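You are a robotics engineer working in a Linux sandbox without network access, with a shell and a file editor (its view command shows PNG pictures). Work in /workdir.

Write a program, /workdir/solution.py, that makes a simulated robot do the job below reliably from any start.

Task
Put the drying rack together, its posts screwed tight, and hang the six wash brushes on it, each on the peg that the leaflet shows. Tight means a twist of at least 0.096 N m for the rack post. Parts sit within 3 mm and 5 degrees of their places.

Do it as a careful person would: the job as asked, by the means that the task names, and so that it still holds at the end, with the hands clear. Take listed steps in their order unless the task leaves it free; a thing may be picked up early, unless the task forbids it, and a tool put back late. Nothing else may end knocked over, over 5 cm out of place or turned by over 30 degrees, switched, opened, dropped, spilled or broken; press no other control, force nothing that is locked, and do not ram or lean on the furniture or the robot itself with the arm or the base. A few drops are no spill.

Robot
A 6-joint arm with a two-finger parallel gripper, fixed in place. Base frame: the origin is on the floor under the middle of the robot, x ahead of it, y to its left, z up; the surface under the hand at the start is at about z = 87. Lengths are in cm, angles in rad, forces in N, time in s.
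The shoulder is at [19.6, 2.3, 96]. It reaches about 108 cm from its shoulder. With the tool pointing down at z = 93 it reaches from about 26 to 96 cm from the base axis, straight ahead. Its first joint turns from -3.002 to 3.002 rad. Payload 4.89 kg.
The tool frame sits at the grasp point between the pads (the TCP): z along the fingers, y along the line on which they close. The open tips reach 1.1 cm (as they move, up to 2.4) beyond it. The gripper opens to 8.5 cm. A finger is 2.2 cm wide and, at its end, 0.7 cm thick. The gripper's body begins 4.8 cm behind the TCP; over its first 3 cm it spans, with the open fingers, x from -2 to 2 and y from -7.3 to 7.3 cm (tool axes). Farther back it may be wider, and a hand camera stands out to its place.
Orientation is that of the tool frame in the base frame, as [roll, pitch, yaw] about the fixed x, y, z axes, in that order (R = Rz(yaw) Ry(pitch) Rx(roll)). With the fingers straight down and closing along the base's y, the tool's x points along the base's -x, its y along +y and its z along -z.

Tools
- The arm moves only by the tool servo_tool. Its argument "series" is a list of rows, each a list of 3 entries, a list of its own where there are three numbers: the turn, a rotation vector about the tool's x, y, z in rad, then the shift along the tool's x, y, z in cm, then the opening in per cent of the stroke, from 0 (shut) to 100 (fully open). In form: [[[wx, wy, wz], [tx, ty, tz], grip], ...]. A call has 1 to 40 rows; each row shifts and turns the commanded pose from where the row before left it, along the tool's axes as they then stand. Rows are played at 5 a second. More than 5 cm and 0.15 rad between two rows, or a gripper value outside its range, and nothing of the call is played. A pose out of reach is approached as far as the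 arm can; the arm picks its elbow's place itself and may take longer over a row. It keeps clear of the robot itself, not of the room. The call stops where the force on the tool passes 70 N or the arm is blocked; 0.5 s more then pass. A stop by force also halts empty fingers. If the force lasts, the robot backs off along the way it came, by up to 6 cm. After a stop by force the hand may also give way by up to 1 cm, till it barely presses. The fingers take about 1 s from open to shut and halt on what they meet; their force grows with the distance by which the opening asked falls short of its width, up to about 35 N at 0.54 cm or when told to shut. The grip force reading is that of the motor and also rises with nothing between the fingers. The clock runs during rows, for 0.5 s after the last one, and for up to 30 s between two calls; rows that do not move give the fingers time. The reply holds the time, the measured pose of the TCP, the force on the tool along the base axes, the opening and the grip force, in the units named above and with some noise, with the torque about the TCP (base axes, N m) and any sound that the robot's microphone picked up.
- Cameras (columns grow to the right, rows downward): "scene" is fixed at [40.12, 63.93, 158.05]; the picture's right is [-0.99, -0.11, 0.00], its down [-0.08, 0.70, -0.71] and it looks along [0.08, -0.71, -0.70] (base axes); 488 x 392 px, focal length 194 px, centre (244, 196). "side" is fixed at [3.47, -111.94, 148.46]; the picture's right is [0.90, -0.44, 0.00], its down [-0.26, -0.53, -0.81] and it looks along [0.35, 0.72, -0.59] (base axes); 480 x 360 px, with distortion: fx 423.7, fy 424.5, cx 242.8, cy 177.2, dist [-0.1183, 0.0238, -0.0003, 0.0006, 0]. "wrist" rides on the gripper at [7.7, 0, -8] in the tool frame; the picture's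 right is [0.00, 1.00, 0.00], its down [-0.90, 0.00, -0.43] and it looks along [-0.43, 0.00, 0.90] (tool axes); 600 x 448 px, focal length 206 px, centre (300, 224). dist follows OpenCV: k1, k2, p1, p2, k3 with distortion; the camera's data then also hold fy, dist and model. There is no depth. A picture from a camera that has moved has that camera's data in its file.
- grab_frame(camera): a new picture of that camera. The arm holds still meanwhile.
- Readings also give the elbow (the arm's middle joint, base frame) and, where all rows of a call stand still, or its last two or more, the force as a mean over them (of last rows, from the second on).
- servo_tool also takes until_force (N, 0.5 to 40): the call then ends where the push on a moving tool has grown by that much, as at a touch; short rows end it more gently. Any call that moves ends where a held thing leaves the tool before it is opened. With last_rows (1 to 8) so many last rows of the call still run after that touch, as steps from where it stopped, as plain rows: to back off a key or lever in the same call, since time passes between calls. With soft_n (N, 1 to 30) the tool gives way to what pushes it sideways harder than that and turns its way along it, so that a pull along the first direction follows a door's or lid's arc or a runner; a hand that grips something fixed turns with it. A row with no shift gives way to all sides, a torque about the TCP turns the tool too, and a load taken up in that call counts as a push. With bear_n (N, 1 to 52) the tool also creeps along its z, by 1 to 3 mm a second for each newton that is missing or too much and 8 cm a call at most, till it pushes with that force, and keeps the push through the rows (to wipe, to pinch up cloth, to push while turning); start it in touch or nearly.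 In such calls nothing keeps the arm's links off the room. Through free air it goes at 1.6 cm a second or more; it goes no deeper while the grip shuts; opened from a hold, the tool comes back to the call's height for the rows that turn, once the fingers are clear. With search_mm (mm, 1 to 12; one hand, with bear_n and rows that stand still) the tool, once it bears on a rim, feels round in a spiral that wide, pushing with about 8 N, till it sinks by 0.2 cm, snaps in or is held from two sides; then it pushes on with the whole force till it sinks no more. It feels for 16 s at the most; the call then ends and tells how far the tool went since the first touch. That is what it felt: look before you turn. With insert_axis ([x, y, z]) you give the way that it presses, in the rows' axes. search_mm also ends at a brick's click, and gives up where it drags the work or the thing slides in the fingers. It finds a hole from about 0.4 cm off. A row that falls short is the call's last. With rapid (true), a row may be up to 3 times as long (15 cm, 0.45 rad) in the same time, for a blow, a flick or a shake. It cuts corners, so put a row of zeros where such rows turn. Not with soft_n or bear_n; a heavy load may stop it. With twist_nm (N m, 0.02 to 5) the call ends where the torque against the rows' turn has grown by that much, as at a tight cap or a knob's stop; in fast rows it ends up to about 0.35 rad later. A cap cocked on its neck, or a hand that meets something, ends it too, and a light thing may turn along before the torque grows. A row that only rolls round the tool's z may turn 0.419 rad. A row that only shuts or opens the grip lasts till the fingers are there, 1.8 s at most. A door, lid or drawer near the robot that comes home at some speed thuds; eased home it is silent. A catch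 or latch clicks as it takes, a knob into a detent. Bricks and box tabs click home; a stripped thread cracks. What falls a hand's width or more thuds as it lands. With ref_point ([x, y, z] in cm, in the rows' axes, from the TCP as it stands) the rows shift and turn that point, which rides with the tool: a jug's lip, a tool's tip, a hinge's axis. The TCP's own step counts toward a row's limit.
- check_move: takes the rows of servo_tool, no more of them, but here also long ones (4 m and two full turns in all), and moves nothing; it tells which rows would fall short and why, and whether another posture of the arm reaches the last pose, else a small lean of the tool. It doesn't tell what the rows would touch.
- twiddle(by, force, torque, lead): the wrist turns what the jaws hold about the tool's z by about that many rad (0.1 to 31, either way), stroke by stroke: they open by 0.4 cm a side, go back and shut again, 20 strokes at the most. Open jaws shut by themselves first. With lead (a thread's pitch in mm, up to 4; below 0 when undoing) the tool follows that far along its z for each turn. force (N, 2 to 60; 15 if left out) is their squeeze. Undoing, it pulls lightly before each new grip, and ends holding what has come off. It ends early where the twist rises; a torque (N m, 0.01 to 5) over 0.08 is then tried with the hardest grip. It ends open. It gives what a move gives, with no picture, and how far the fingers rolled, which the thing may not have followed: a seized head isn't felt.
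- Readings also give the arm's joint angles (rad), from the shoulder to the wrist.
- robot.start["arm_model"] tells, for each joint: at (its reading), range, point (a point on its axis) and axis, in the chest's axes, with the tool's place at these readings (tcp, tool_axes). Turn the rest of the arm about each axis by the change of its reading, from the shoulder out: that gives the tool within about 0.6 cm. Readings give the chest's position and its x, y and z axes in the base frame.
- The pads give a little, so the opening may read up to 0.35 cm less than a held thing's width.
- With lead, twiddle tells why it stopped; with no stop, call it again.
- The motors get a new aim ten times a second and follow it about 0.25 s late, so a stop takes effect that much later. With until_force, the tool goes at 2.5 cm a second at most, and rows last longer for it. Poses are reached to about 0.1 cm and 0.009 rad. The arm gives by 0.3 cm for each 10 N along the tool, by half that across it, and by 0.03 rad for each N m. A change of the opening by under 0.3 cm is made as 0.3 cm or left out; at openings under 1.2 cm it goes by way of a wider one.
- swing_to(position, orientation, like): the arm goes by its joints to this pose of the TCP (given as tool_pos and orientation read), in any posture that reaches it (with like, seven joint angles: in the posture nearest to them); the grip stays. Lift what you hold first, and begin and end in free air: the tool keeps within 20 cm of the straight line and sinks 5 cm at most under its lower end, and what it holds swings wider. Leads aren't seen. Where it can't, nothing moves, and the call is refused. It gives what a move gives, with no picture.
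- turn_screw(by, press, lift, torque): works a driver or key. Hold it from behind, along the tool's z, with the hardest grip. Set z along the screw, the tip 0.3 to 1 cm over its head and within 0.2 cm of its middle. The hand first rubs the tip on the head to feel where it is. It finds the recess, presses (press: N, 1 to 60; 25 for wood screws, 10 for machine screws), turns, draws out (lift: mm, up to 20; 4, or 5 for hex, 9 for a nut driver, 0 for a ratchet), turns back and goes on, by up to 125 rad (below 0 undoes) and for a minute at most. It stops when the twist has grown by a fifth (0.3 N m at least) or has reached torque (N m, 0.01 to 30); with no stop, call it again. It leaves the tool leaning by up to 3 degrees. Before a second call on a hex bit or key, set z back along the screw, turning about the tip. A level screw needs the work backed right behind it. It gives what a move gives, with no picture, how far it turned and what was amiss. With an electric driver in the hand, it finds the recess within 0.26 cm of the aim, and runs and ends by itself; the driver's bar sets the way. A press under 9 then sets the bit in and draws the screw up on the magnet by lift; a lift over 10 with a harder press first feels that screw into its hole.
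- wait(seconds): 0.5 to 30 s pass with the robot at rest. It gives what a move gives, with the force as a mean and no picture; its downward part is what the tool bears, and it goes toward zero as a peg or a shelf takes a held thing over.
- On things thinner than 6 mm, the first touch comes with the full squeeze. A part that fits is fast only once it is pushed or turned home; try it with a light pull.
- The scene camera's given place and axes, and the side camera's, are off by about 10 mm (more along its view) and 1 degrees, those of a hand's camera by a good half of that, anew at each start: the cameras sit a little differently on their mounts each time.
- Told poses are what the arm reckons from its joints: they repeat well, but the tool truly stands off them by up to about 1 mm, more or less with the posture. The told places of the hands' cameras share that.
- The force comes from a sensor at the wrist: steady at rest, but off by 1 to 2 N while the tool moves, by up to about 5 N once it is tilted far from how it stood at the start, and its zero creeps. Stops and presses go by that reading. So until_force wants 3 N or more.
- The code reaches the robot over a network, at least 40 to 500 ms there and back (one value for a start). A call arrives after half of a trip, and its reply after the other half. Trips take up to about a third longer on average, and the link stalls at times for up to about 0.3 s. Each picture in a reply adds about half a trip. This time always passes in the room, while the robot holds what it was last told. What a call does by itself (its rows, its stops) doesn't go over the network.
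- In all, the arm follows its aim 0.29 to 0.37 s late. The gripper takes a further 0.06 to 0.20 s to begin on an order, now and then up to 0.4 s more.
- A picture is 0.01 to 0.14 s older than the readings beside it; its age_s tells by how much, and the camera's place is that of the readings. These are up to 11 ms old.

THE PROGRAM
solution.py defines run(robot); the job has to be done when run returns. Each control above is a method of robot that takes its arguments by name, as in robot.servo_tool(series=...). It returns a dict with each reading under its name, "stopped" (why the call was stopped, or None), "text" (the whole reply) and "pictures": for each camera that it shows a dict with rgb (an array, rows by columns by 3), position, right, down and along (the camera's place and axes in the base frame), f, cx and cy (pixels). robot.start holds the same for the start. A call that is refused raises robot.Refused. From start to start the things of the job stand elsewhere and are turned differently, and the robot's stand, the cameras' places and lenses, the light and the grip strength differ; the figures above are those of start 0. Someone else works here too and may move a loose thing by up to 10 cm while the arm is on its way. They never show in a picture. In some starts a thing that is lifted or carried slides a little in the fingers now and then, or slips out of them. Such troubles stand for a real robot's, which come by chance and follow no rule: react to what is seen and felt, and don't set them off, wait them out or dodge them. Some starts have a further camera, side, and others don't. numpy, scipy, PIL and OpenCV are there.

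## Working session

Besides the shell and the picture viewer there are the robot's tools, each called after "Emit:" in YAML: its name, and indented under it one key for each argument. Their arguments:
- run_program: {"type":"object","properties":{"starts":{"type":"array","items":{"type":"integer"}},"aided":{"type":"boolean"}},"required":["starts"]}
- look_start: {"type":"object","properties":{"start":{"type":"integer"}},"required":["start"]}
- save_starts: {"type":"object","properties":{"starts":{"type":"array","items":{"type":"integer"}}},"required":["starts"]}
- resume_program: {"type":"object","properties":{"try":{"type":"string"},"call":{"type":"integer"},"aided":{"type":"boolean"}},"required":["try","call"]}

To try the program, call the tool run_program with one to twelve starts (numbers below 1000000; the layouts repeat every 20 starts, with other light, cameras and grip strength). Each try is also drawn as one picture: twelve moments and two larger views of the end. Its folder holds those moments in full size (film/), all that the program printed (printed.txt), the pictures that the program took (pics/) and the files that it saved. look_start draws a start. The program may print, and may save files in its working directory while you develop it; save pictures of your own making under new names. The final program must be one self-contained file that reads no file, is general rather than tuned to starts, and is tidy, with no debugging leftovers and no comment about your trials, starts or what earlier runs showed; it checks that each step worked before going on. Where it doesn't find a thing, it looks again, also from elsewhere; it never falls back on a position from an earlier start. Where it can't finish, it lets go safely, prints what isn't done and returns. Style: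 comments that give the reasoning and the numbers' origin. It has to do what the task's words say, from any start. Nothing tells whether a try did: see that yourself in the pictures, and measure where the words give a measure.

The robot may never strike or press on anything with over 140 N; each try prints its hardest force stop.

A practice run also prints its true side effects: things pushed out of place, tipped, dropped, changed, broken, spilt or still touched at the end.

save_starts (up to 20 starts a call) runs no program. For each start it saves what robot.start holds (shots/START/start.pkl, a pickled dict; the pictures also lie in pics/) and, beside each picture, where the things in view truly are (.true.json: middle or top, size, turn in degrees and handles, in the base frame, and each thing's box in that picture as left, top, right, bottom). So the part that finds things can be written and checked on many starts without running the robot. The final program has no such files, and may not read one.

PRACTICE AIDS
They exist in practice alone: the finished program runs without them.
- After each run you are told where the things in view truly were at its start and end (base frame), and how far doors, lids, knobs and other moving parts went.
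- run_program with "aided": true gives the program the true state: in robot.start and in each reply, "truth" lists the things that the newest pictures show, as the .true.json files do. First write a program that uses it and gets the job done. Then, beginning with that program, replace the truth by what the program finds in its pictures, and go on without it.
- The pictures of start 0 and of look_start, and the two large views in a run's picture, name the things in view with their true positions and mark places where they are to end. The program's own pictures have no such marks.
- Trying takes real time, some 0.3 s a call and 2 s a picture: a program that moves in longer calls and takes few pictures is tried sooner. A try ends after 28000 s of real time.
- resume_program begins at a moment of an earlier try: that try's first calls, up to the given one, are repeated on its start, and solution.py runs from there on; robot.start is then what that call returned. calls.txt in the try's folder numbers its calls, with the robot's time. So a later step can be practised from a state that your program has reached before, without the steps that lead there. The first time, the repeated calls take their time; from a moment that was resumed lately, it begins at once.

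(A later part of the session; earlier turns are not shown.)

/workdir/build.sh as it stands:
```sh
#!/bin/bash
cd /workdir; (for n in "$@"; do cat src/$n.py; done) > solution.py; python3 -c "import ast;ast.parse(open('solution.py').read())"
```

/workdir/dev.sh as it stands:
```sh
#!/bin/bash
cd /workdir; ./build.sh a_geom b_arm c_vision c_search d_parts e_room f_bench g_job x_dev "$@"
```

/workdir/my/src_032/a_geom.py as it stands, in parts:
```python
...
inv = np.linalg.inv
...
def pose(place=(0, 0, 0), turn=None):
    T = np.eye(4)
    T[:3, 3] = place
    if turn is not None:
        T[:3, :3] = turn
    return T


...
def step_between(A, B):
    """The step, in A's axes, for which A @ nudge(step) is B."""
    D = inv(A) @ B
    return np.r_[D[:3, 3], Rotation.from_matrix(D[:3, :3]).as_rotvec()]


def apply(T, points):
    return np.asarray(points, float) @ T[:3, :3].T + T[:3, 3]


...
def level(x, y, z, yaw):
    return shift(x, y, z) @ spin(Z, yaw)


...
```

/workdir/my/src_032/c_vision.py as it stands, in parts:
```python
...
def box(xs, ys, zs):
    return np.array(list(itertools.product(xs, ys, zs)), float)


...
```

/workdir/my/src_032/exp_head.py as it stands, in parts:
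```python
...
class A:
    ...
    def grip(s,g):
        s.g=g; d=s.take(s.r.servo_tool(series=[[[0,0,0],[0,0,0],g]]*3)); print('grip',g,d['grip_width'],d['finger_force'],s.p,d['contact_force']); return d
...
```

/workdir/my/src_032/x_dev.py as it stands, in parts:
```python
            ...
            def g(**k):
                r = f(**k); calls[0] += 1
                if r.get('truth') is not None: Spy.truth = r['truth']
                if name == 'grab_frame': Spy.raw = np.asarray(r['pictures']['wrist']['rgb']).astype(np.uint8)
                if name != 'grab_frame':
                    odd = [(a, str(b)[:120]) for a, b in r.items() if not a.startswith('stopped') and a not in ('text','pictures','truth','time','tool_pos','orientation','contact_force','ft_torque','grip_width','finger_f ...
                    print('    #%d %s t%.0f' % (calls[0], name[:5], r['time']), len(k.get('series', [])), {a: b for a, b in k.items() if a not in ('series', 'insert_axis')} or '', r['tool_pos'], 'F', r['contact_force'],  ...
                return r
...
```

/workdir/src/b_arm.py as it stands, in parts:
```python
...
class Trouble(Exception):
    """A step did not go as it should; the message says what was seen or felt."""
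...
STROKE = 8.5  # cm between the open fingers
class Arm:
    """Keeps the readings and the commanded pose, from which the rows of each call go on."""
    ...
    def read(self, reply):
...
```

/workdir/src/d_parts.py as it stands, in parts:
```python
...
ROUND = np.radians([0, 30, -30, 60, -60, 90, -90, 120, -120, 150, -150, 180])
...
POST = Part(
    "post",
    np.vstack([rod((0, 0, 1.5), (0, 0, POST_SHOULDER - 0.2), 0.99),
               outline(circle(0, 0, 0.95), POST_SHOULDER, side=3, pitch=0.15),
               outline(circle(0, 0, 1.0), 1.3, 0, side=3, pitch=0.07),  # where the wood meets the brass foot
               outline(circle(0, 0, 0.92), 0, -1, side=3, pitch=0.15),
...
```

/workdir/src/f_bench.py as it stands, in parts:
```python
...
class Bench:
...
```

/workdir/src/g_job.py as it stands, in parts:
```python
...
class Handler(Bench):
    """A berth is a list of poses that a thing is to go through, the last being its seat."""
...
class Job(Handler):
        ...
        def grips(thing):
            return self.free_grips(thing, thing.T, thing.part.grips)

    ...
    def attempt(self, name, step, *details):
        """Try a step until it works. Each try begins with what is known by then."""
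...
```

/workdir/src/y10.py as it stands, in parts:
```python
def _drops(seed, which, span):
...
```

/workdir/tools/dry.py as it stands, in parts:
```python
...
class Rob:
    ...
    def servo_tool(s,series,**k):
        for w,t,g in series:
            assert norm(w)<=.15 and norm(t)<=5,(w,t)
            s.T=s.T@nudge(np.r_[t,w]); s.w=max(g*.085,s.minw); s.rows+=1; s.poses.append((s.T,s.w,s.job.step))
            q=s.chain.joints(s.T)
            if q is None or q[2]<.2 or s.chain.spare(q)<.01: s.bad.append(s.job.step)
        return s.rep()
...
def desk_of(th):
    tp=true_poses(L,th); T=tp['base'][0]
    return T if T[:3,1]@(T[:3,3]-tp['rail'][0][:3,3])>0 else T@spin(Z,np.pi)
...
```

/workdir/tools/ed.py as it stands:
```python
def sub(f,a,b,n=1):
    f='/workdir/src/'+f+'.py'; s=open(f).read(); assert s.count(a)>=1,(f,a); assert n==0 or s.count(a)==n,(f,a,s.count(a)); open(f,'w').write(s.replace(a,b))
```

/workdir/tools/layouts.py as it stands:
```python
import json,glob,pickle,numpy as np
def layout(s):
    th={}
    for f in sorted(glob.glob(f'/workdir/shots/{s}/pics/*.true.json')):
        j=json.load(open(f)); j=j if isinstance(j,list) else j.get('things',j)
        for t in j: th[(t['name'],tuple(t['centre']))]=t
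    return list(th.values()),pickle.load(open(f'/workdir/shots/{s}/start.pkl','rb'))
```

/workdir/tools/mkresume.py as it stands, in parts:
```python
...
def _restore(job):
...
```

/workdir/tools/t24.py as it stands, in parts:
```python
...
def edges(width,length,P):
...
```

```bash
cd /workdir/tools && python3 - <<'E'
from ed import sub
sub('d_parts','for x in (12, 9, 15, 6, 3) for lean in (0.35, 0.6, 0.1)],','for x in (12, 9, 15, 6, 3) for lean in (0.35, 0.6, 0.1, -0.5)],')
E
cd .. && cat > src/z_arg.py <<'E'
POST.grips = POST.grips[:12] + [g for g in POST.grips[12:] if g.place[2] > 8]
_drops(5, lambda j: [], (2, 22))
E
./dev.sh z_res y10 z_arg y13 && echo ok
```

```text
ok
```

Emit:
resume_program:
  try: "034_start304"
  call: 81

```text
start 304: the program ran to its end; ended at 699 s after 153 calls; force stops 0; side effects: none; picture: runs/036_start304/film.png
truly, at the start (base frame, cm): drying rack base middle [47.4, -58.2, 88.6], turned -85.0 degrees; drip dish middle [37.1, -51.6, 87.8], turned -91.0 degrees; drip dish middle [36.5, -64.7, 87.8], turned -98.0 degrees; peg rail middle [26.8, -62.0, 87.8], turned -97.0 degrees; red wash brush middle [33.2, -29.7, 88.5], turned -80.0 degrees; yellow wash brush middle [31.3, -17.6, 88.5], turned -80.0 degrees; green wash brush middle [34.9, -37.7, 88.5], turned -80.0 degrees; blue wash brush middle [32.4, -21.5, 88.5], turned -80.0 degrees; white wash brush middle [34.6, -33.6, 88.5], turned -80.0 degrees; black wash brush middle [33.5, -25.5, 88.5], turned -80.0 degrees; rack post middle [50.1, -23.7, 97.6], turned -106.0 degrees; rack post middle [48.4, -29.9, 97.6], turned -106.0 degrees; brush rest middle [34.0, -27.5, 87.6], turned -80.0 degrees; lid middle [62.0, -24.0, 103.7], turned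 -180.0 degrees; post holder middle [49.3, -26.8, 88.1], turned -106.0 degrees
truly, at the end (base frame, cm): drying rack base middle [47.3, -57.9, 88.6], turned -85.0 degrees; drip dish middle [45.1, -52.3, 89.1], turned -85.0 degrees; drip dish middle [46.1, -63.8, 89.1], turned -85.0 degrees; peg rail middle [48.2, -57.8, 106.6], turned -85.0 degrees; red wash brush middle [33.2, -29.7, 88.5], turned -80.0 degrees; yellow wash brush middle [31.3, -17.6, 88.5], turned -80.0 degrees; green wash brush middle [34.9, -37.7, 88.5], turned -80.0 degrees; blue wash brush middle [32.4, -21.5, 88.5], turned -80.0 degrees; white wash brush middle [34.6, -33.6, 88.5], turned -80.0 degrees; black wash brush middle [33.5, -25.5, 88.5], turned -80.0 degrees; rack post middle [49.1, -50.1, 98.4], turned 81.0 degrees; rack post middle [50.4, -65.3, 98.4], turned -91.0 degrees; drying rack leaflet middle [66.4, -57.1, 100.3], turned -92.0 degrees; dropper middle [40.0, -78.0, 87.7], turned -160.0 degrees; lid middle [62.0, -24.0, 103.7], turned -180.0 degrees; post holder middle [49.3, -26.8, 88.1], turned -106.0 degrees
truly, parts that move: art cupboard drawer slides from 0 (shut) to 445 (open) mm: 0 at the start, 0 to 0 on the way, 0 at the end
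brush', 'white brush', 'black brush']
                                                                                                                                                                                                                                                                                                                                                                                                                                                                                                                                                                                                                                                                                                                                                                                                                                                                                                                                                                                                                                                                                                                                                                                                                                                                                                                                                                                                                                                                                                                                                                                                                                                                                                                                                                                                                                                                                                                                                                            
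  found post [ -5.7 -15.6   1. ] [0.21 1.57 0.  ]
#13 right post: the fingers can't get at the post as it lay
  found post [ -5.3 -14.    1.1] [2.2  1.57 1.99]
#26 right post: the fingers can't get at the post as it lay
  found post [ -5.  -12.5   1. ] [0.21 1.57 0.  ]
#52 right post: the post stopped 1.2 cm over its seat
  found post [  0.1 -13.1   1. ] [2.88 1.57 2.89]
#83 right post: the post stopped 1.4 cm over its seat
#93 right post: the post stands on its stud, and has to be taken from above
  found post [ 7.3  2.4 11.7] [ 0.   -0.   -0.01]
cpu 17
```

```bash
cd /workdir && awk '/#35 /,/#68 /' runs/036_start304/printed.txt | grep -v "fit \(red\|yel\|gre\|blu\|whi\|bla\|dish\|rail\|hold\)" | cut -c1-150 | awk '!/offset/ || $0!=p {print} {p=$0}' | head -120
```

```text
    #35 servo t259 2  [34.73, -54.84, 101.18] F [-0.2, 0.7, -0.8] w 2.97  
    #36 servo t262 7  [33.83, -59.34, 94.6] F [-0.1, -0.6, -0.6] w 2.97  
    #37 view 12
      fit post v[12] s0.72 l0.92 n263 step [ 0.     0.047  0.027  0.001 -0.    -0.   ] mid [ 34.513 -54.316  88.013]
    #38 servo t263 3  [33.92, -59.04, 93.6] F [-0.3, -0.3, -0.4] w 2.97  
    #39 servo t266 9 {'until_force': 6.0} [34.08, -57.65, 89.87] F [-0.1, -0.2, -0.2] w 2.97  
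    #40 servo t267 2  [34.07, -57.65, 89.88] F [-0.3, -0.5, 0.6] w 1.95  
    #41 servo t269 6  [34.06, -57.64, 92.84] F [0.0, -0.1, -1.6] w 1.95  
    #42 servo t275 25  [50.29, -63.69, 103.86] F [-0.5, 0.7, -1.4] w 1.95  
    #43 view 13
      fit post v[13] s0.71 l0.46 n203 step [ 0.038 -0.044 -0.025 -0.001 -0.003  0.   ] mid [ 50.431 -65.543 100.464]
      fit post v[13] s0.71 l0.47 n203 step [ 0.04  -0.048 -0.035 -0.002  0.002  0.   ] mid [ 50.442 -65.597 100.454]
      fit post v[13] s0.71 l0.47 n203 step [ 0.037 -0.049 -0.034 -0.002  0.003  0.   ] mid [ 50.443 -65.598 100.455]
      fit post v[13] s0.71 l0.47 n203 step [ 0.035 -0.05  -0.034 -0.002  0.003  0.   ] mid [ 50.443 -65.6   100.455]
      fit base v[13] s0.38 l0.94 n59 step [ 0.001  0.023 -0.     0.     0.     0.001] mid [ 47.372 -58.261  88.598]
      fit base v[13] s0.56 l0.94 n57 step [-0.226  0.069 -0.    -0.     0.    -0.004] mid [ 47.399 -58.031  88.598]
      fit base v[13] s0.61 l0.94 n62 step [-0.238  0.119 -0.    -0.     0.    -0.008] mid [ 47.449 -58.015  88.598]
    #44 servo t277 2  [50.3, -63.55, 103.96] F [-0.6, 0.8, -1.3] w 1.95  
      offset [-0.026  0.065  2.165]
    #45 servo t278 2  [50.29, -63.55, 103.96] F [-0.7, 0.7, -1.3] w 1.95  
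      offset [-0.027  0.055  2.165]
    #46 servo t279 2  [50.17, -63.61, 104.05] F [-0.5, 0.7, -1.3] w 1.95  
      offset [ 0.023 -0.069  2.255]
    #47 servo t282 15 {'until_force': 9.0} [50.2, -63.58, 103.0] F [-0.7, 0.4, -0.1] w 1.95 stopped in row 10: the force on the tool changed by as muc
      offset [ 0.034 -0.04   1.211]
    #48 servo t285 14  [50.16, -63.66, 102.98] F [-0.8, -0.1, 3.7] w 1.95  
    #49 servo t287 9 {'until_force': 9.0} [50.15, -63.63, 102.98] F [-0.8, 0.5, 0.5] w 1.95 stopped in row 5: the force on the tool changed by as much
      offset [ 0.106 -0.139  1.194]
    #50 servo t290 14  [50.2, -63.63, 102.96] F [0.0, -0.1, 3.8] w 1.95  
    #51 servo t292 9 {'until_force': 9.0} [50.22, -63.62, 102.97] F [-0.2, 0.5, 0.3] w 1.95 stopped in row 4: the force on the tool changed by as much
      offset [ 0.102 -0.054  1.184]
    #52 servo t293 4  [50.18, -63.65, 103.99] F [-0.6, 0.8, -1.7] w 1.95  
right post: the post stopped 1.2 cm over its seat
    #53 servo t299 24  [34.62, -62.71, 92.96] F [0.3, -0.1, -1.1] w 1.95  
    #54 servo t303 17 {'until_force': 4.0} [34.65, -62.76, 89.93] F [0.3, -0.3, -1.0] w 1.95 stopped in row 13: the force on the tool changed by as mu
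    #55 servo t304 2  [34.65, -62.76, 89.94] F [0.4, -0.2, -0.5] w 2.97  
    #56 servo t306 7  [34.77, -64.51, 94.55] F [0.2, -0.2, -0.8] w 2.97  
    #57 servo t309 12  [33.77, -58.7, 111.76] F [-0.1, 0.2, -0.7] w 2.97  
    #58 view 14
    #59 servo t313 15  [35.06, -58.83, 111.74] F [0.1, 0.4, -0.6] w 2.97  
    #60 view 15
      fit post v[14, 15] s0.68 l0.86 n520 step [-0.033 -0.062  0.013 -0.001  0.013  0.001] mid [ 34.273 -59.399  87.975]
      fit post v[14, 15] s0.69 l0.87 n520 step [ 0.039 -0.078  0.012 -0.002  0.01   0.001] mid [ 34.265 -59.399  87.934]
    #61 servo t317 15  [34.89, -59.17, 101.35] F [-0.2, 0.3, -0.2] w 2.97  
    #62 view 16
    #63 servo t321 15  [34.44, -60.04, 101.39] F [0.3, 0.5, -0.3] w 2.97  
    #64 view 17
      fit post v[14, 15, 16, 17] s0.68 l0.88 n1046 step [ 0.01   0.027  0.001  0.002 -0.004  0.002] mid [ 34.282 -59.399  87.999]
      fit post v[16, 17] s0.68 l0.90 n526 step [ 0.015  0.001  0.002 -0.001 -0.004  0.001] mid [ 34.29  -59.4    88.025]
      fit post v[16, 17] s0.70 l0.89 n526 step [-0.015  0.001  0.001 -0.     0.     0.   ] mid [ 34.292 -59.402  88.04 ]
      fit post v[14, 15] s0.69 l0.86 n520 step [-0.    -0.024  0.002 -0.001  0.    -0.   ] mid [ 34.278 -59.405  88.04 ]
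      fit post v[14, 15] s0.85 l0.85 n104 step [ 0.091  0.064  0.     0.    -0.    -0.   ] mid [ 50.247 -23.67   97.598]
    #65 servo t325 10  [34.86, -66.16, 93.96] F [0.3, -0.6, -0.3] w 2.97  
    #66 view 18
      fit post v[18] s0.72 l0.90 n261 step [ 0.     0.07   0.036  0.004 -0.     0.   ] mid [ 34.328 -59.434  88.04 ]
    #67 servo t327 2  [34.78, -65.64, 93.13] F [0.0, -0.6, -0.2] w 2.97  
    #68 servo t329 9 {'until_force': 6.0} [34.62, -63.45, 89.77] F [0.3, -0.6, -0.2] w 2.97  
```

```bash
cd /workdir && for r in runs/02[0-4]_*; do python3 - "$r" <<'E'
import sys,re
L=open(sys.argv[1]+'/printed.txt').read().split('\n'); step='';out=[];cur=None
for i,l in enumerate(L):
    if l.startswith('=='): step=l[3:].split('#')[0].strip()
    if "'until_force': 9.0" in l and 'offset' in L[i+1]:
        o=[float(x) for x in re.findall(r'-?\d+\.\d*',L[i+1])]
        out.append((step,o))
print(sys.argv[1][5:],' | '.join('%s %s'%(s,','.join('%.2f'%o[2] for t,o in out if t==s)) for s in dict.fromkeys(s for s,_ in out)))
E
done; awk '/#72 /,/#100 /' runs/036_start304/printed.txt | grep -v "fit \(red\|yel\|gre\|blu\|whi\|bla\|dish\|rail\|hold\)" | cut -c1-150 | awk '!/offset/ || $0!=p {print} {p=$0}' | head -80
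```

```text
023_start16 left dish 0.05 | right dish 0.14 | right post 0.40 | left post 0.47 | rail 0.16
023_start24 left dish 0.11 | right dish 0.08 | right post 0.44 | left post 1.22,0.42 | rail 0.11
023_start25 left dish 0.12 | right dish 0.14 | right post 0.41 | left post 0.37 | rail 0.10
023_start5 left dish 0.02 | right dish 0.03 | right post 0.40 | left post 0.39 | rail 0.06
024_start300 left dish 0.10 | right dish 0.04 | right post 0.41 | left post 0.38 | rail 0.09
024_start301 right dish 0.06 | right post 0.45 | left post 0.42 | rail 0.08
024_start302 left dish 0.01 | right dish 0.03 | right post 0.42 | left post 0.40 | rail 0.06
024_start303 left dish 0.09 | right dish 0.08 | right post 0.40 | left post 0.38 | rail 0.08
024_start304 left dish 0.03 | right dish 0.05 | right post 0.41 | left post 0.39 | rail 0.03
024_start305 left dish 0.11 | right dish 0.06 | right post 0.40 | left post 0.33 | rail 0.13
024_start306 left dish 0.07 | right dish 0.03 | right post 0.46 | left post 0.44 | rail 0.08
024_start307 left dish 0.38,0.39,0.02 | right dish 0.09 | right post 0.44 | left post 0.43 | rail 0.12
    #72 view 19
      fit post v[19] s0.70 l0.50 n186 step [ 0.077 -0.087  0.016 -0.002 -0.005  0.   ] mid [ 50.289 -65.468 100.575]
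      fit post v[19] s0.81 l0.51 n193 step [-0.329 -0.111  0.224 -0.007  0.068  0.001] mid [ 50.193 -65.736 100.76 ]
      fit post v[19] s0.71 l0.51 n188 step [ 0.185 -0.088 -0.067 -0.002 -0.011 -0.   ] mid [ 50.266 -65.517 100.491]
      fit post v[19] s0.81 l0.50 n193 step [-0.354 -0.113  0.241 -0.007  0.072  0.002] mid [ 50.189 -65.747 100.774]
      fit base v[19] s0.81 l0.90 n88 step [ 0.114  0.039  0.    -0.    -0.     0.003] mid [ 47.448 -58.141  88.598]
      fit base v[19] s0.80 l0.90 n86 step [ 0.123  0.032  0.    -0.     0.     0.004] mid [ 47.441 -58.152  88.598]
      fit base v[19] s0.80 l0.90 n86 step [ 0.124  0.031  0.    -0.     0.     0.005] mid [ 47.44  -58.153  88.598]
    #73 servo t341 2  [51.46, -63.45, 104.2] F [-0.2, 0.8, -1.6] w 1.95  
    #74 view 20
      fit post v[20] s0.80 l0.48 n195 step [-0.016 -0.012  0.008 -0.001  0.003  0.001] mid [ 50.467 -65.537 100.528]
      fit post v[20] s0.78 l0.48 n191 step [-0.114 -0.021  0.084 -0.002  0.006  0.   ] mid [ 50.495 -65.467 100.604]
      fit post v[20] s0.79 l0.48 n196 step [-0.041 -0.016  0.023 -0.002  0.007  0.001] mid [ 50.462 -65.546 100.543]
      fit post v[20] s0.78 l0.48 n191 step [-0.116 -0.021  0.085 -0.002  0.006  0.001] mid [ 50.494 -65.468 100.605]
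      fit base v[20] s0.73 l0.90 n72 step [-0.038 -0.013 -0.    -0.     0.     0.002] mid [ 47.431 -58.105  88.598]
      fit base v[20] s0.73 l0.90 n72 step [-0.037 -0.019 -0.    -0.    -0.     0.003] mid [ 47.425 -58.106  88.598]
      fit base v[20] s0.73 l0.90 n72 step [-0.037 -0.021 -0.    -0.    -0.     0.003] mid [ 47.424 -58.106  88.598]
    #75 servo t342 2  [51.45, -63.46, 104.18] F [0.0, 0.9, -1.4] w 1.95  
      offset [0.069 0.016 2.115]
    #76 servo t344 2  [51.49, -63.34, 104.33] F [-0.3, 0.7, -1.8] w 1.95  
      offset [-0.045  0.07   2.265]
    #77 servo t345 2  [51.39, -63.42, 104.29] F [0.0, 1.0, -1.7] w 1.95  
      offset [ 0.024 -0.041  2.225]
    #78 servo t347 15 {'until_force': 9.0} [51.42, -63.4, 103.51] F [-0.4, 0.8, 0.1] w 1.95 stopped in row 8: the force on the tool changed by as much
      offset [ 0.024 -0.031  1.45 ]
    #79 servo t350 14  [51.31, -63.39, 103.5] F [-0.8, 0.3, 3.0] w 1.95  
    #80 servo t352 11 {'until_force': 9.0} [51.33, -63.36, 103.5] F [-0.4, 1.0, -0.2] w 1.95 stopped in row 5: the force on the tool changed by as muc
      offset [ 0.044 -0.107  1.45 ]
    #81 servo t355 14  [51.39, -63.4, 103.47] F [0.7, -0.5, 3.2] w 1.95  
    #82 servo t357 10 {'until_force': 9.0} [51.4, -63.31, 103.46] F [0.2, 0.1, -0.1] w 1.95 stopped in row 4: the force on the tool changed by as much
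      offset [ 0.004 -0.051  1.412]
    #83 servo t358 3  [51.32, -63.46, 104.21] F [-0.1, 0.8, -2.0] w 1.95  
right post: the post stopped 1.4 cm over its seat
    #84 servo t360 6  [50.22, -63.21, 104.33] F [-0.3, 0.4, -1.1] w 1.95  
    #85 view 21
      fit post v[21] s0.74 l0.47 n193 step [-0.18   0.024 -0.008  0.002  0.009 -0.001] mid [ 50.422 -65.434 100.66 ]
      fit post v[21] s0.75 l0.47 n193 step [-0.22   0.021  0.008  0.002  0.012 -0.001] mid [ 50.418 -65.42  100.676]
      fit post v[21] s0.75 l0.47 n193 step [-0.192  0.023 -0.011  0.003  0.008 -0.001] mid [ 50.417 -65.408 100.657]
      fit post v[21] s0.76 l0.47 n193 step [-0.244  0.018  0.023  0.002  0.016 -0.   ] mid [ 50.422 -65.435 100.69 ]
      fit base v[21] s0.86 l0.88 n77 step [-0.027 -0.055 -0.     0.     0.    -0.004] mid [ 47.374 -58.083  88.598]
      fit base v[21] s0.86 l0.88 n77 step [-0.03  -0.058 -0.     0.     0.    -0.004] mid [ 47.371 -58.079  88.598]
      fit base v[21] s0.86 l0.88 n77 step [-0.031 -0.058 -0.     0.     0.    -0.004] mid [ 47.371 -58.079  88.598]
    #86 servo t362 2  [50.19, -63.25, 104.25] F [0.3, 0.7, -1.1] w 1.95  
      offset [ 0.009 -0.032  2.198]
    #87 servo t364 15 {'until_force': 9.0} [50.18, -63.24, 103.47] F [-0.4, 0.7, -0.4] w 1.95 stopped in row 8: the force on the tool changed by as mu
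      offset [ 0.064 -0.038  1.429]
    #88 servo t368 14  [50.17, -63.25, 103.46] F [-0.4, -0.1, 3.1] w 1.95  
    #89 servo t369 10 {'until_force': 9.0} [50.16, -63.25, 103.46] F [0.1, 0.4, 0.7] w 1.95 stopped in row 5: the force on the tool changed by as much
      offset [ 0.072 -0.061  1.419]
    #90 servo t373 14  [50.27, -63.2, 103.24] F [0.0, -0.4, -0.8] w 1.95  
    #91 servo t375 10 {'until_force': 9.0} [50.21, -63.22, 102.61] F [-0.1, 0.2, 0.3] w 1.95 stopped in row 8: the force on the tool changed by as muc
      offset [-0.045  0.028  0.553]
    #92 servo t376 2  [50.21, -63.22, 102.61] F [-0.2, 0.8, -0.6] w 2.97  
    #93 servo t378 6  [49.81, -58.85, 105.11] F [-0.5, 0.5, -0.9] w 2.97  
right post: the post stands on its stud, and has to be taken from above
    #94 servo t382 16  [46.95, -60.8, 111.04] F [0.1, 0.2, -0.5] w 2.97  
    #95 view 22
    #96 servo t386 15  [48.35, -60.69, 111.14] F [0.0, 0.4, -0.7] w 2.97  
    #97 view 23
      fit post v[22, 23] s0.81 l0.78 n405 step [-0.108 -0.041 -0.294 -0.001 -0.004  0.   ] mid [ 50.352 -65.318  98.658]
      fit post v[22, 23] s0.77 l0.78 n401 step [-0.138 -0.082 -0.171 -0.004 -0.002 -0.005] mid [ 50.341 -65.311  98.781]
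    #98 servo t390 16  [46.19, -62.29, 111.07] F [-0.1, -0.1, -0.1] w 2.97  
    #99 view 24
    #100 servo t394 16  [49.94, -60.45, 111.17] F [-0.5, 0.6, -0.2] w 2.97  
```

```bash
cd /workdir/tools && python3 - <<'E'
from ed import sub
sub('g_job','for radius in (0.0, 0.2, 0.35):','for radius in (0.0, 0.2, 0.35, 0.5):')
E
cd .. && python3 tools/mkresume.py 024_start304 103 && cat > src/y14.py <<'E'
def _multi(seeds, which, span, steps):
    """drop the same thing several times, before it is finally placed"""
    rng = np.random.default_rng(seeds[0]); st = dict(left=None, n={})
    lift, play = Handler.lift, Arm.play
    def lift2(self, h):
        lift(self, h)
        if self.held in which(self) and not self.grip.rough and st['n'].get(id(self.held), 0) < seeds[1]:
            st['n'][id(self.held)] = st['n'].get(id(self.held), 0) + 1; st['left'] = int(rng.integers(*span)); st['job'] = self
    def play2(self, poses, settle=1, **k):
        if st['left'] is not None and not k:
            if len(poses) > st['left']:
                n = st['left']; st['left'] = None; rows = []; job = st['job']
                for i, T in enumerate(poses[:n + 3]):
                    s = step_between(self.aim, T); self.aim = T
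                    rows.append([s[3:].tolist(), s[:3].tolist(), self.opening if i < n else 100 * (job.grip.width + .5) / STROKE])
                for f in range(0, len(rows), 40): self.read(self.robot.servo_tool(series=rows[f:f + 40]))
                self.emptied = True
                raise Trouble('TEST DROP row %d at %s' % (n, apply(inv(job.desk) @ self.T @ inv(job.hold), job.held.part.middle).round(1)))
            st['left'] -= len(poses)
        elif k: st['left'] = None
        return play(self, poses, settle, **k)
    Handler.lift, Arm.play = lift2, play2
    find = Bench.find
    def find2(self, thing):
        find(self, thing); D = inv(self.desk) @ thing.T
        NOTES.append('  found %s %s x%s z%s' % (thing.part.name, apply(inv(self.desk), thing.middle).round(1), D[:3, 0].round(2), D[:3, 2].round(2)))
    Bench.find = find2
    def work(self):
        _restore(self)
        for step in steps(self):
            if not self.attempt(*step):
                self.attempt("let go", self.empty_hand); break
    Job.work = work
E
echo '_multi((1, 3), lambda j: [j.rail], (3, 14), lambda j: [("rail", j.put_rail)])' > src/z_arg.py; ./dev.sh z_res y14 z_arg; cat src/x_dev.py | tail -22
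```

```text
            rs = r if isinstance(r, list) else [r]
            print('      %s %s cpu %.1f' % (name, a[0].part.name if name == 'spot' else '', _time.process_time() - t0), *['[%s s%.2f l%.2f n%d]' % (f.T[:3, 3].round(1), f.support, f.likeness, f.count) for f in rs[:3] if f.T is not None])
            return r
        setattr(Bench, name, new)
    hush('spot'); hush('sight_base')
    def attempt2(self, name, *step):
        print('==', name, '#%d' % calls[0], 'cpu %.0f' % _time.process_time())
        def spy(*a):
            try: step[0](*a)
            except Trouble as t: NOTES.append('#%d %s: %s' % (calls[0], name, t)); raise
        r = attempt(self, name, spy, *step[1:])
        if name.startswith('find') and self.lens: print('   mount', step_between(self.lens.told, self.lens.mount), 'desk', self.desk[:3, 3], np.degrees(heading(self.desk)))
        return r
    def offset2(self, host, seat):
        o = offset(self, host, seat); print('      offset', o); return o
    Bench.snap, Bench.measure, Job.attempt, Job.offset = snap2, measure2, attempt2, offset2
    plain = run
    def run(robot):
        try: plain(Spy(robot))
        finally:
            pickle.dump(LOG, open('log.pkl', 'wb')); print(' ' * 1900); print('\n'.join(NOTES)); print('cpu %.0f' % _time.process_time())
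_dev()
```

Emit:
resume_program:
  try: "024_start304"
  call: 103

```text
start 304: the program ran to its end; ended at 683 s after 106 calls; force stops 0; side effects: none; picture: runs/037_start304/film.png
truly, at the start (base frame, cm): drying rack base middle [47.4, -58.2, 88.6], turned -85.0 degrees; drip dish middle [37.1, -51.6, 87.8], turned -91.0 degrees; drip dish middle [36.5, -64.7, 87.8], turned -98.0 degrees; peg rail middle [26.8, -62.0, 87.8], turned -97.0 degrees; red wash brush middle [33.2, -29.7, 88.5], turned -80.0 degrees; yellow wash brush middle [31.3, -17.6, 88.5], turned -80.0 degrees; green wash brush middle [34.9, -37.7, 88.5], turned -80.0 degrees; blue wash brush middle [32.4, -21.5, 88.5], turned -80.0 degrees; white wash brush middle [34.6, -33.6, 88.5], turned -80.0 degrees; black wash brush middle [33.5, -25.5, 88.5], turned -80.0 degrees; rack post middle [50.1, -23.7, 97.6], turned -106.0 degrees; rack post middle [48.4, -29.9, 97.6], turned -106.0 degrees; brush rest middle [34.0, -27.5, 87.6], turned -80.0 degrees; lid middle [62.0, -24.0, 103.7], turned -180.0 degrees; post holder middle [49.3, -26.8, 88.1], turned -106.0 degrees
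truly, at the end (base frame, cm): drying rack base middle [47.3, -58.2, 88.6], turned -85.0 degrees; drip dish middle [45.1, -52.6, 89.1], turned -85.0 degrees; drip dish middle [46.1, -64.2, 89.1], turned -86.0 degrees; peg rail middle [48.2, -58.2, 106.6], turned -85.0 degrees; red wash brush middle [33.2, -29.7, 88.5], turned -80.0 degrees; yellow wash brush middle [31.3, -17.6, 88.5], turned -80.0 degrees; green wash brush middle [34.9, -37.7, 88.5], turned -80.0 degrees; blue wash brush middle [32.4, -21.5, 88.5], turned -80.0 degrees; white wash brush middle [34.6, -33.6, 88.5], turned -80.0 degrees; black wash brush middle [33.5, -25.5, 88.5], turned -80.0 degrees; rack post middle [49.2, -50.4, 98.4], turned 81.0 degrees; rack post middle [50.4, -65.6, 98.4], turned 85.0 degrees; drying rack leaflet middle [66.4, -57.1, 100.3], turned -92.0 degrees; dropper middle [40.0, -78.1, 87.7], turned -160.0 degrees; lid middle [62.0, -24.0, 103.7], turned -180.0 degrees; art cupboard drawer middle [42.7, -50.0, 73.9], slid to 0.0 (shut 0.0, open 44.5)
truly, parts that move: art cupboard drawer slides from 0 (shut) to 445 (open) mm: 0 at the start, 0 to 0 on the way, 0 at the end
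mid [ 48.169 -58.205 106.598]
                                                                                                                                                                                                                                                                                                                                                                                                                                                                                                                                                                                                                                                                                                                                                                                                                                                                                                                                                                                                                                                                                                                                                                                                                                                                                                                                                                                                                                                                                                                                                                                                                                                                                                                                                                                                                                                                                                                                                                            
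#9 rail: TEST DROP row 5 at [-0.1 -3.3 22.4]
  found rail [  0.4 -10.6   0.8] x[0.99 0.11 0.  ] z[-0. -0.  1.]
#27 rail: TEST DROP row 7 at [-0.2 -3.2 22.4]
  found rail [ 3.9 -5.   3.9] x[ 1.   -0.03 -0.  ] z[ 0. -0.  1.]
#39 rail: the rail is not where it was
  found rail [ 0.2 -4.9  3.9] x[ 1.   -0.03  0.  ] z[-0. -0.  1.]
#57 rail: TEST DROP row 0 at [-0.1  0.7 22.4]
  found rail [-0.1 -1.9  3.8] x[ 1.   -0.01  0.  ] z[-0. -0.  1.]
#78 rail: the rail has to be taken another way
  found rail [ 10.1 -13.    1.3] x[-0.86 -0.5  -0.04] z[-0.02 -0.05  1.  ]
cpu 77
```

```bash
cd /workdir/tools && python3 - <<'E'
from dry import *
for n in range(20):
    th,start=layout(n); D=desk_of(th)
    for x in th:
        if x['name']=='dropper':
            c,sz=np.array(x['centre']),np.array(x['size']); T=inv(D)@level(*c,np.radians(x.get('yaw',0)))
            p=apply(T,box(*[(-s/2,s/2) for s in sz])); print(n,sz,p.min(0).round(0)[:2],p.max(0).round(0)[:2]); break
E
grep -n "^    #7[0-9] " ../runs/037_start304/printed.txt | cut -c1-150
```

```text
11 [15.5  1.3  1.4] [ 20. -19.] [25. -4.]
242:    #70 view 21
244:    #71 servo t608 3  [45.84, -60.23, 95.78] F [0.2, 0.2, -0.7] w 6.6  
245:    #72 servo t611 10 {'until_force': 6.0} [45.73, -60.28, 91.85] F [0.0, 0.3, -0.5] w 6.6  
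246:    #73 servo t613 2  [45.73, -60.28, 91.87] F [-0.1, 0.6, -0.6] w 5.49  
247:    #74 servo t614 4  [45.74, -60.28, 93.84] F [0.1, 0.0, -1.4] w 5.49  
248:    #75 servo t622 29  [34.07, -67.78, 91.98] F [0.3, 0.1, -1.5] w 5.49  
249:    #76 servo t626 17 {'until_force': 4.0} [34.13, -67.8, 89.26] F [0.5, 0.6, -0.7] w 5.49 stopped in row 12: the force on the tool changed by as 
250:    #77 servo t627 2  [34.13, -67.8, 89.26] F [0.3, 0.5, -0.5] w 6.6  
251:    #78 servo t629 6  [34.08, -67.78, 94.26] F [0.2, 0.5, -0.9] w 6.6  
253:    #79 servo t631 7  [34.67, -68.6, 111.73] F [0.4, 0.4, -0.7] w 6.6  
```

```bash
cd /workdir/tools && python3 - <<'E'
from ed import sub
sub('g_job','''        poses = [self.desk @ level(x, y, 0, yaw + np.pi / 2) @ pose(-apply(rest, part.middle) * (1, 1, 0)) @ rest
                 for rest in (part.rests[0], np.eye(4)) for y in (-13, -17, -10, -20)
                 for x in (0, -5, 5, -10, 10) for yaw in ROUND]
''','''        poses = [level(x, y, 0, yaw + np.pi / 2) @ pose(-apply(rest, part.middle) * (1, 1, 0)) @ rest
                 for rest in (part.rests[0], np.eye(4)) for y in (-13, -17, -10, -20)
                 for x in (0, -5, 5, -10, 10) for yaw in ROUND]
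        # Other people's things lie to the right of the patch where the parts were laid out.
        poses = [self.desk @ T for T in poses if apply(T, part.edges.place)[:, 0].max() < 13.5]
''')
E
cd .. && python3 tools/mkresume.py 024_start306 30 && echo '_multi((2, 3), lambda j: j.dishes, (1, 9), lambda j: [("left dish", j.put_dish, 0), ("right dish", j.put_dish, 1), ("inspect", j.inspect)])' > src/z_arg.py; ./dev.sh z_res y14 z_arg
```

```text
(no output)
```

Emit:
resume_program:
  try: "024_start306"
  call: 30

```text
start 306: the program ran to its end; ended at 230 s after 85 calls; force stops 0; side effects: none; picture: runs/038_start306/film.png
truly, at the start (base frame, cm): drying rack base middle [55.6, -58.3, 88.6], turned -92.0 degrees; drip dish middle [39.8, -49.3, 87.8], turned -77.0 degrees; drip dish middle [44.9, -63.1, 87.8], turned -78.0 degrees; peg rail middle [30.7, -56.9, 87.8], turned 95.0 degrees; red wash brush middle [35.2, -30.2, 88.5], turned -95.0 degrees; yellow wash brush middle [36.6, -18.0, 88.5], turned -95.0 degrees; green wash brush middle [34.9, -38.4, 88.5], turned -95.0 degrees; blue wash brush middle [36.6, -22.1, 88.5], turned -95.0 degrees; white wash brush middle [35.7, -34.4, 88.5], turned -95.0 degrees; black wash brush middle [36.6, -26.3, 88.5], turned -95.0 degrees; rack post middle [56.5, -31.6, 97.6], turned -113.0 degrees; rack post middle [54.0, -37.4, 97.6], turned -113.0 degrees; lid middle [67.0, -24.0, 103.7], turned 180.0 degrees; glass storage jar middle [67.0, -24.0, 95.2], turned 180.0 degrees; post holder middle [55.2, -34.5, 88.1], turned -113.0 degrees; brush rest middle [36.6, -28.3, 87.6], turned -95.0 degrees
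truly, at the end (base frame, cm): drying rack base middle [55.6, -58.3, 88.6], turned -92.0 degrees; drip dish middle [54.0, -52.5, 89.1], turned -92.0 degrees; drip dish middle [53.7, -64.0, 89.1], turned -92.0 degrees; peg rail middle [30.7, -56.9, 87.8], turned 95.0 degrees; red wash brush middle [35.2, -30.2, 88.5], turned -95.0 degrees; yellow wash brush middle [36.6, -18.0, 88.5], turned -95.0 degrees; green wash brush middle [34.9, -38.4, 88.5], turned -95.0 degrees; blue wash brush middle [36.6, -22.1, 88.5], turned -95.0 degrees; white wash brush middle [35.7, -34.4, 88.5], turned -95.0 degrees; black wash brush middle [36.6, -26.3, 88.5], turned -95.0 degrees; rack post middle [56.5, -31.6, 97.6], turned -113.0 degrees; rack post middle [54.0, -37.4, 97.6], turned -113.0 degrees; drying rack leaflet middle [72.2, -56.5, 100.3], turned -90.0 degrees; post holder middle [55.2, -34.5, 88.1], turned -113.0 degrees; dropper middle [45.0, -78.0, 87.7], turned -160.0 degrees; lid middle [67.0, -24.0, 103.7], turned 180.0 degrees
truly, parts that move: art cupboard drawer slides from 0 (shut) to 445 (open) mm: 0 at the start, 0 to 0 on the way, 0 at the end
71]
      fit dish v[26] s0.94 l0.80 n265 step [-0.001 -0.016  0.021 -0.003 -0.004 -0.004] mid [ 53.87  -52.521  89.211]
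                                                                                                                                                                                                                                                                                                                                                                                                                                                                                                                                                                                                                                                                                                                                                                                                                                                                                                                                                                                                                                                                                                                                                                                                                                                                                                                                                                                                                                                                                                                                                                                                                                                                                                                                                                                                                                                                                                                                                                            
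#13 left dish: TEST DROP row 0 at [-5.8 -1.7  3.7]
  found dish [-5.8 -1.7  2.2] x[-1.    0.   -0.01] z[-0.01 -0.02  1.  ]
#30 right dish: TEST DROP row 3 at [ 5.8 -6.2  4.2]
  found dish [ 5.6 -7.6  0.9] x[-1.   -0.09 -0.  ] z[-0. -0.  1.]
#50 right dish: TEST DROP row 0 at [ 5.7 -1.7  3.7]
  found dish [ 5.9 -7.3  0.8] x[-1.    0.02 -0.  ] z[-0. -0.  1.]
#71 right dish: TEST DROP row 0 at [ 5.9 -1.6  3.8]
  found dish [ 5.8 -1.7  2.1] x[-1.  0. -0.] z[-0. -0.  1.]
cpu 21
```

```bash
cd /workdir && ./dev.sh && cp -r src my/src_039
```

```text
(no output)
```

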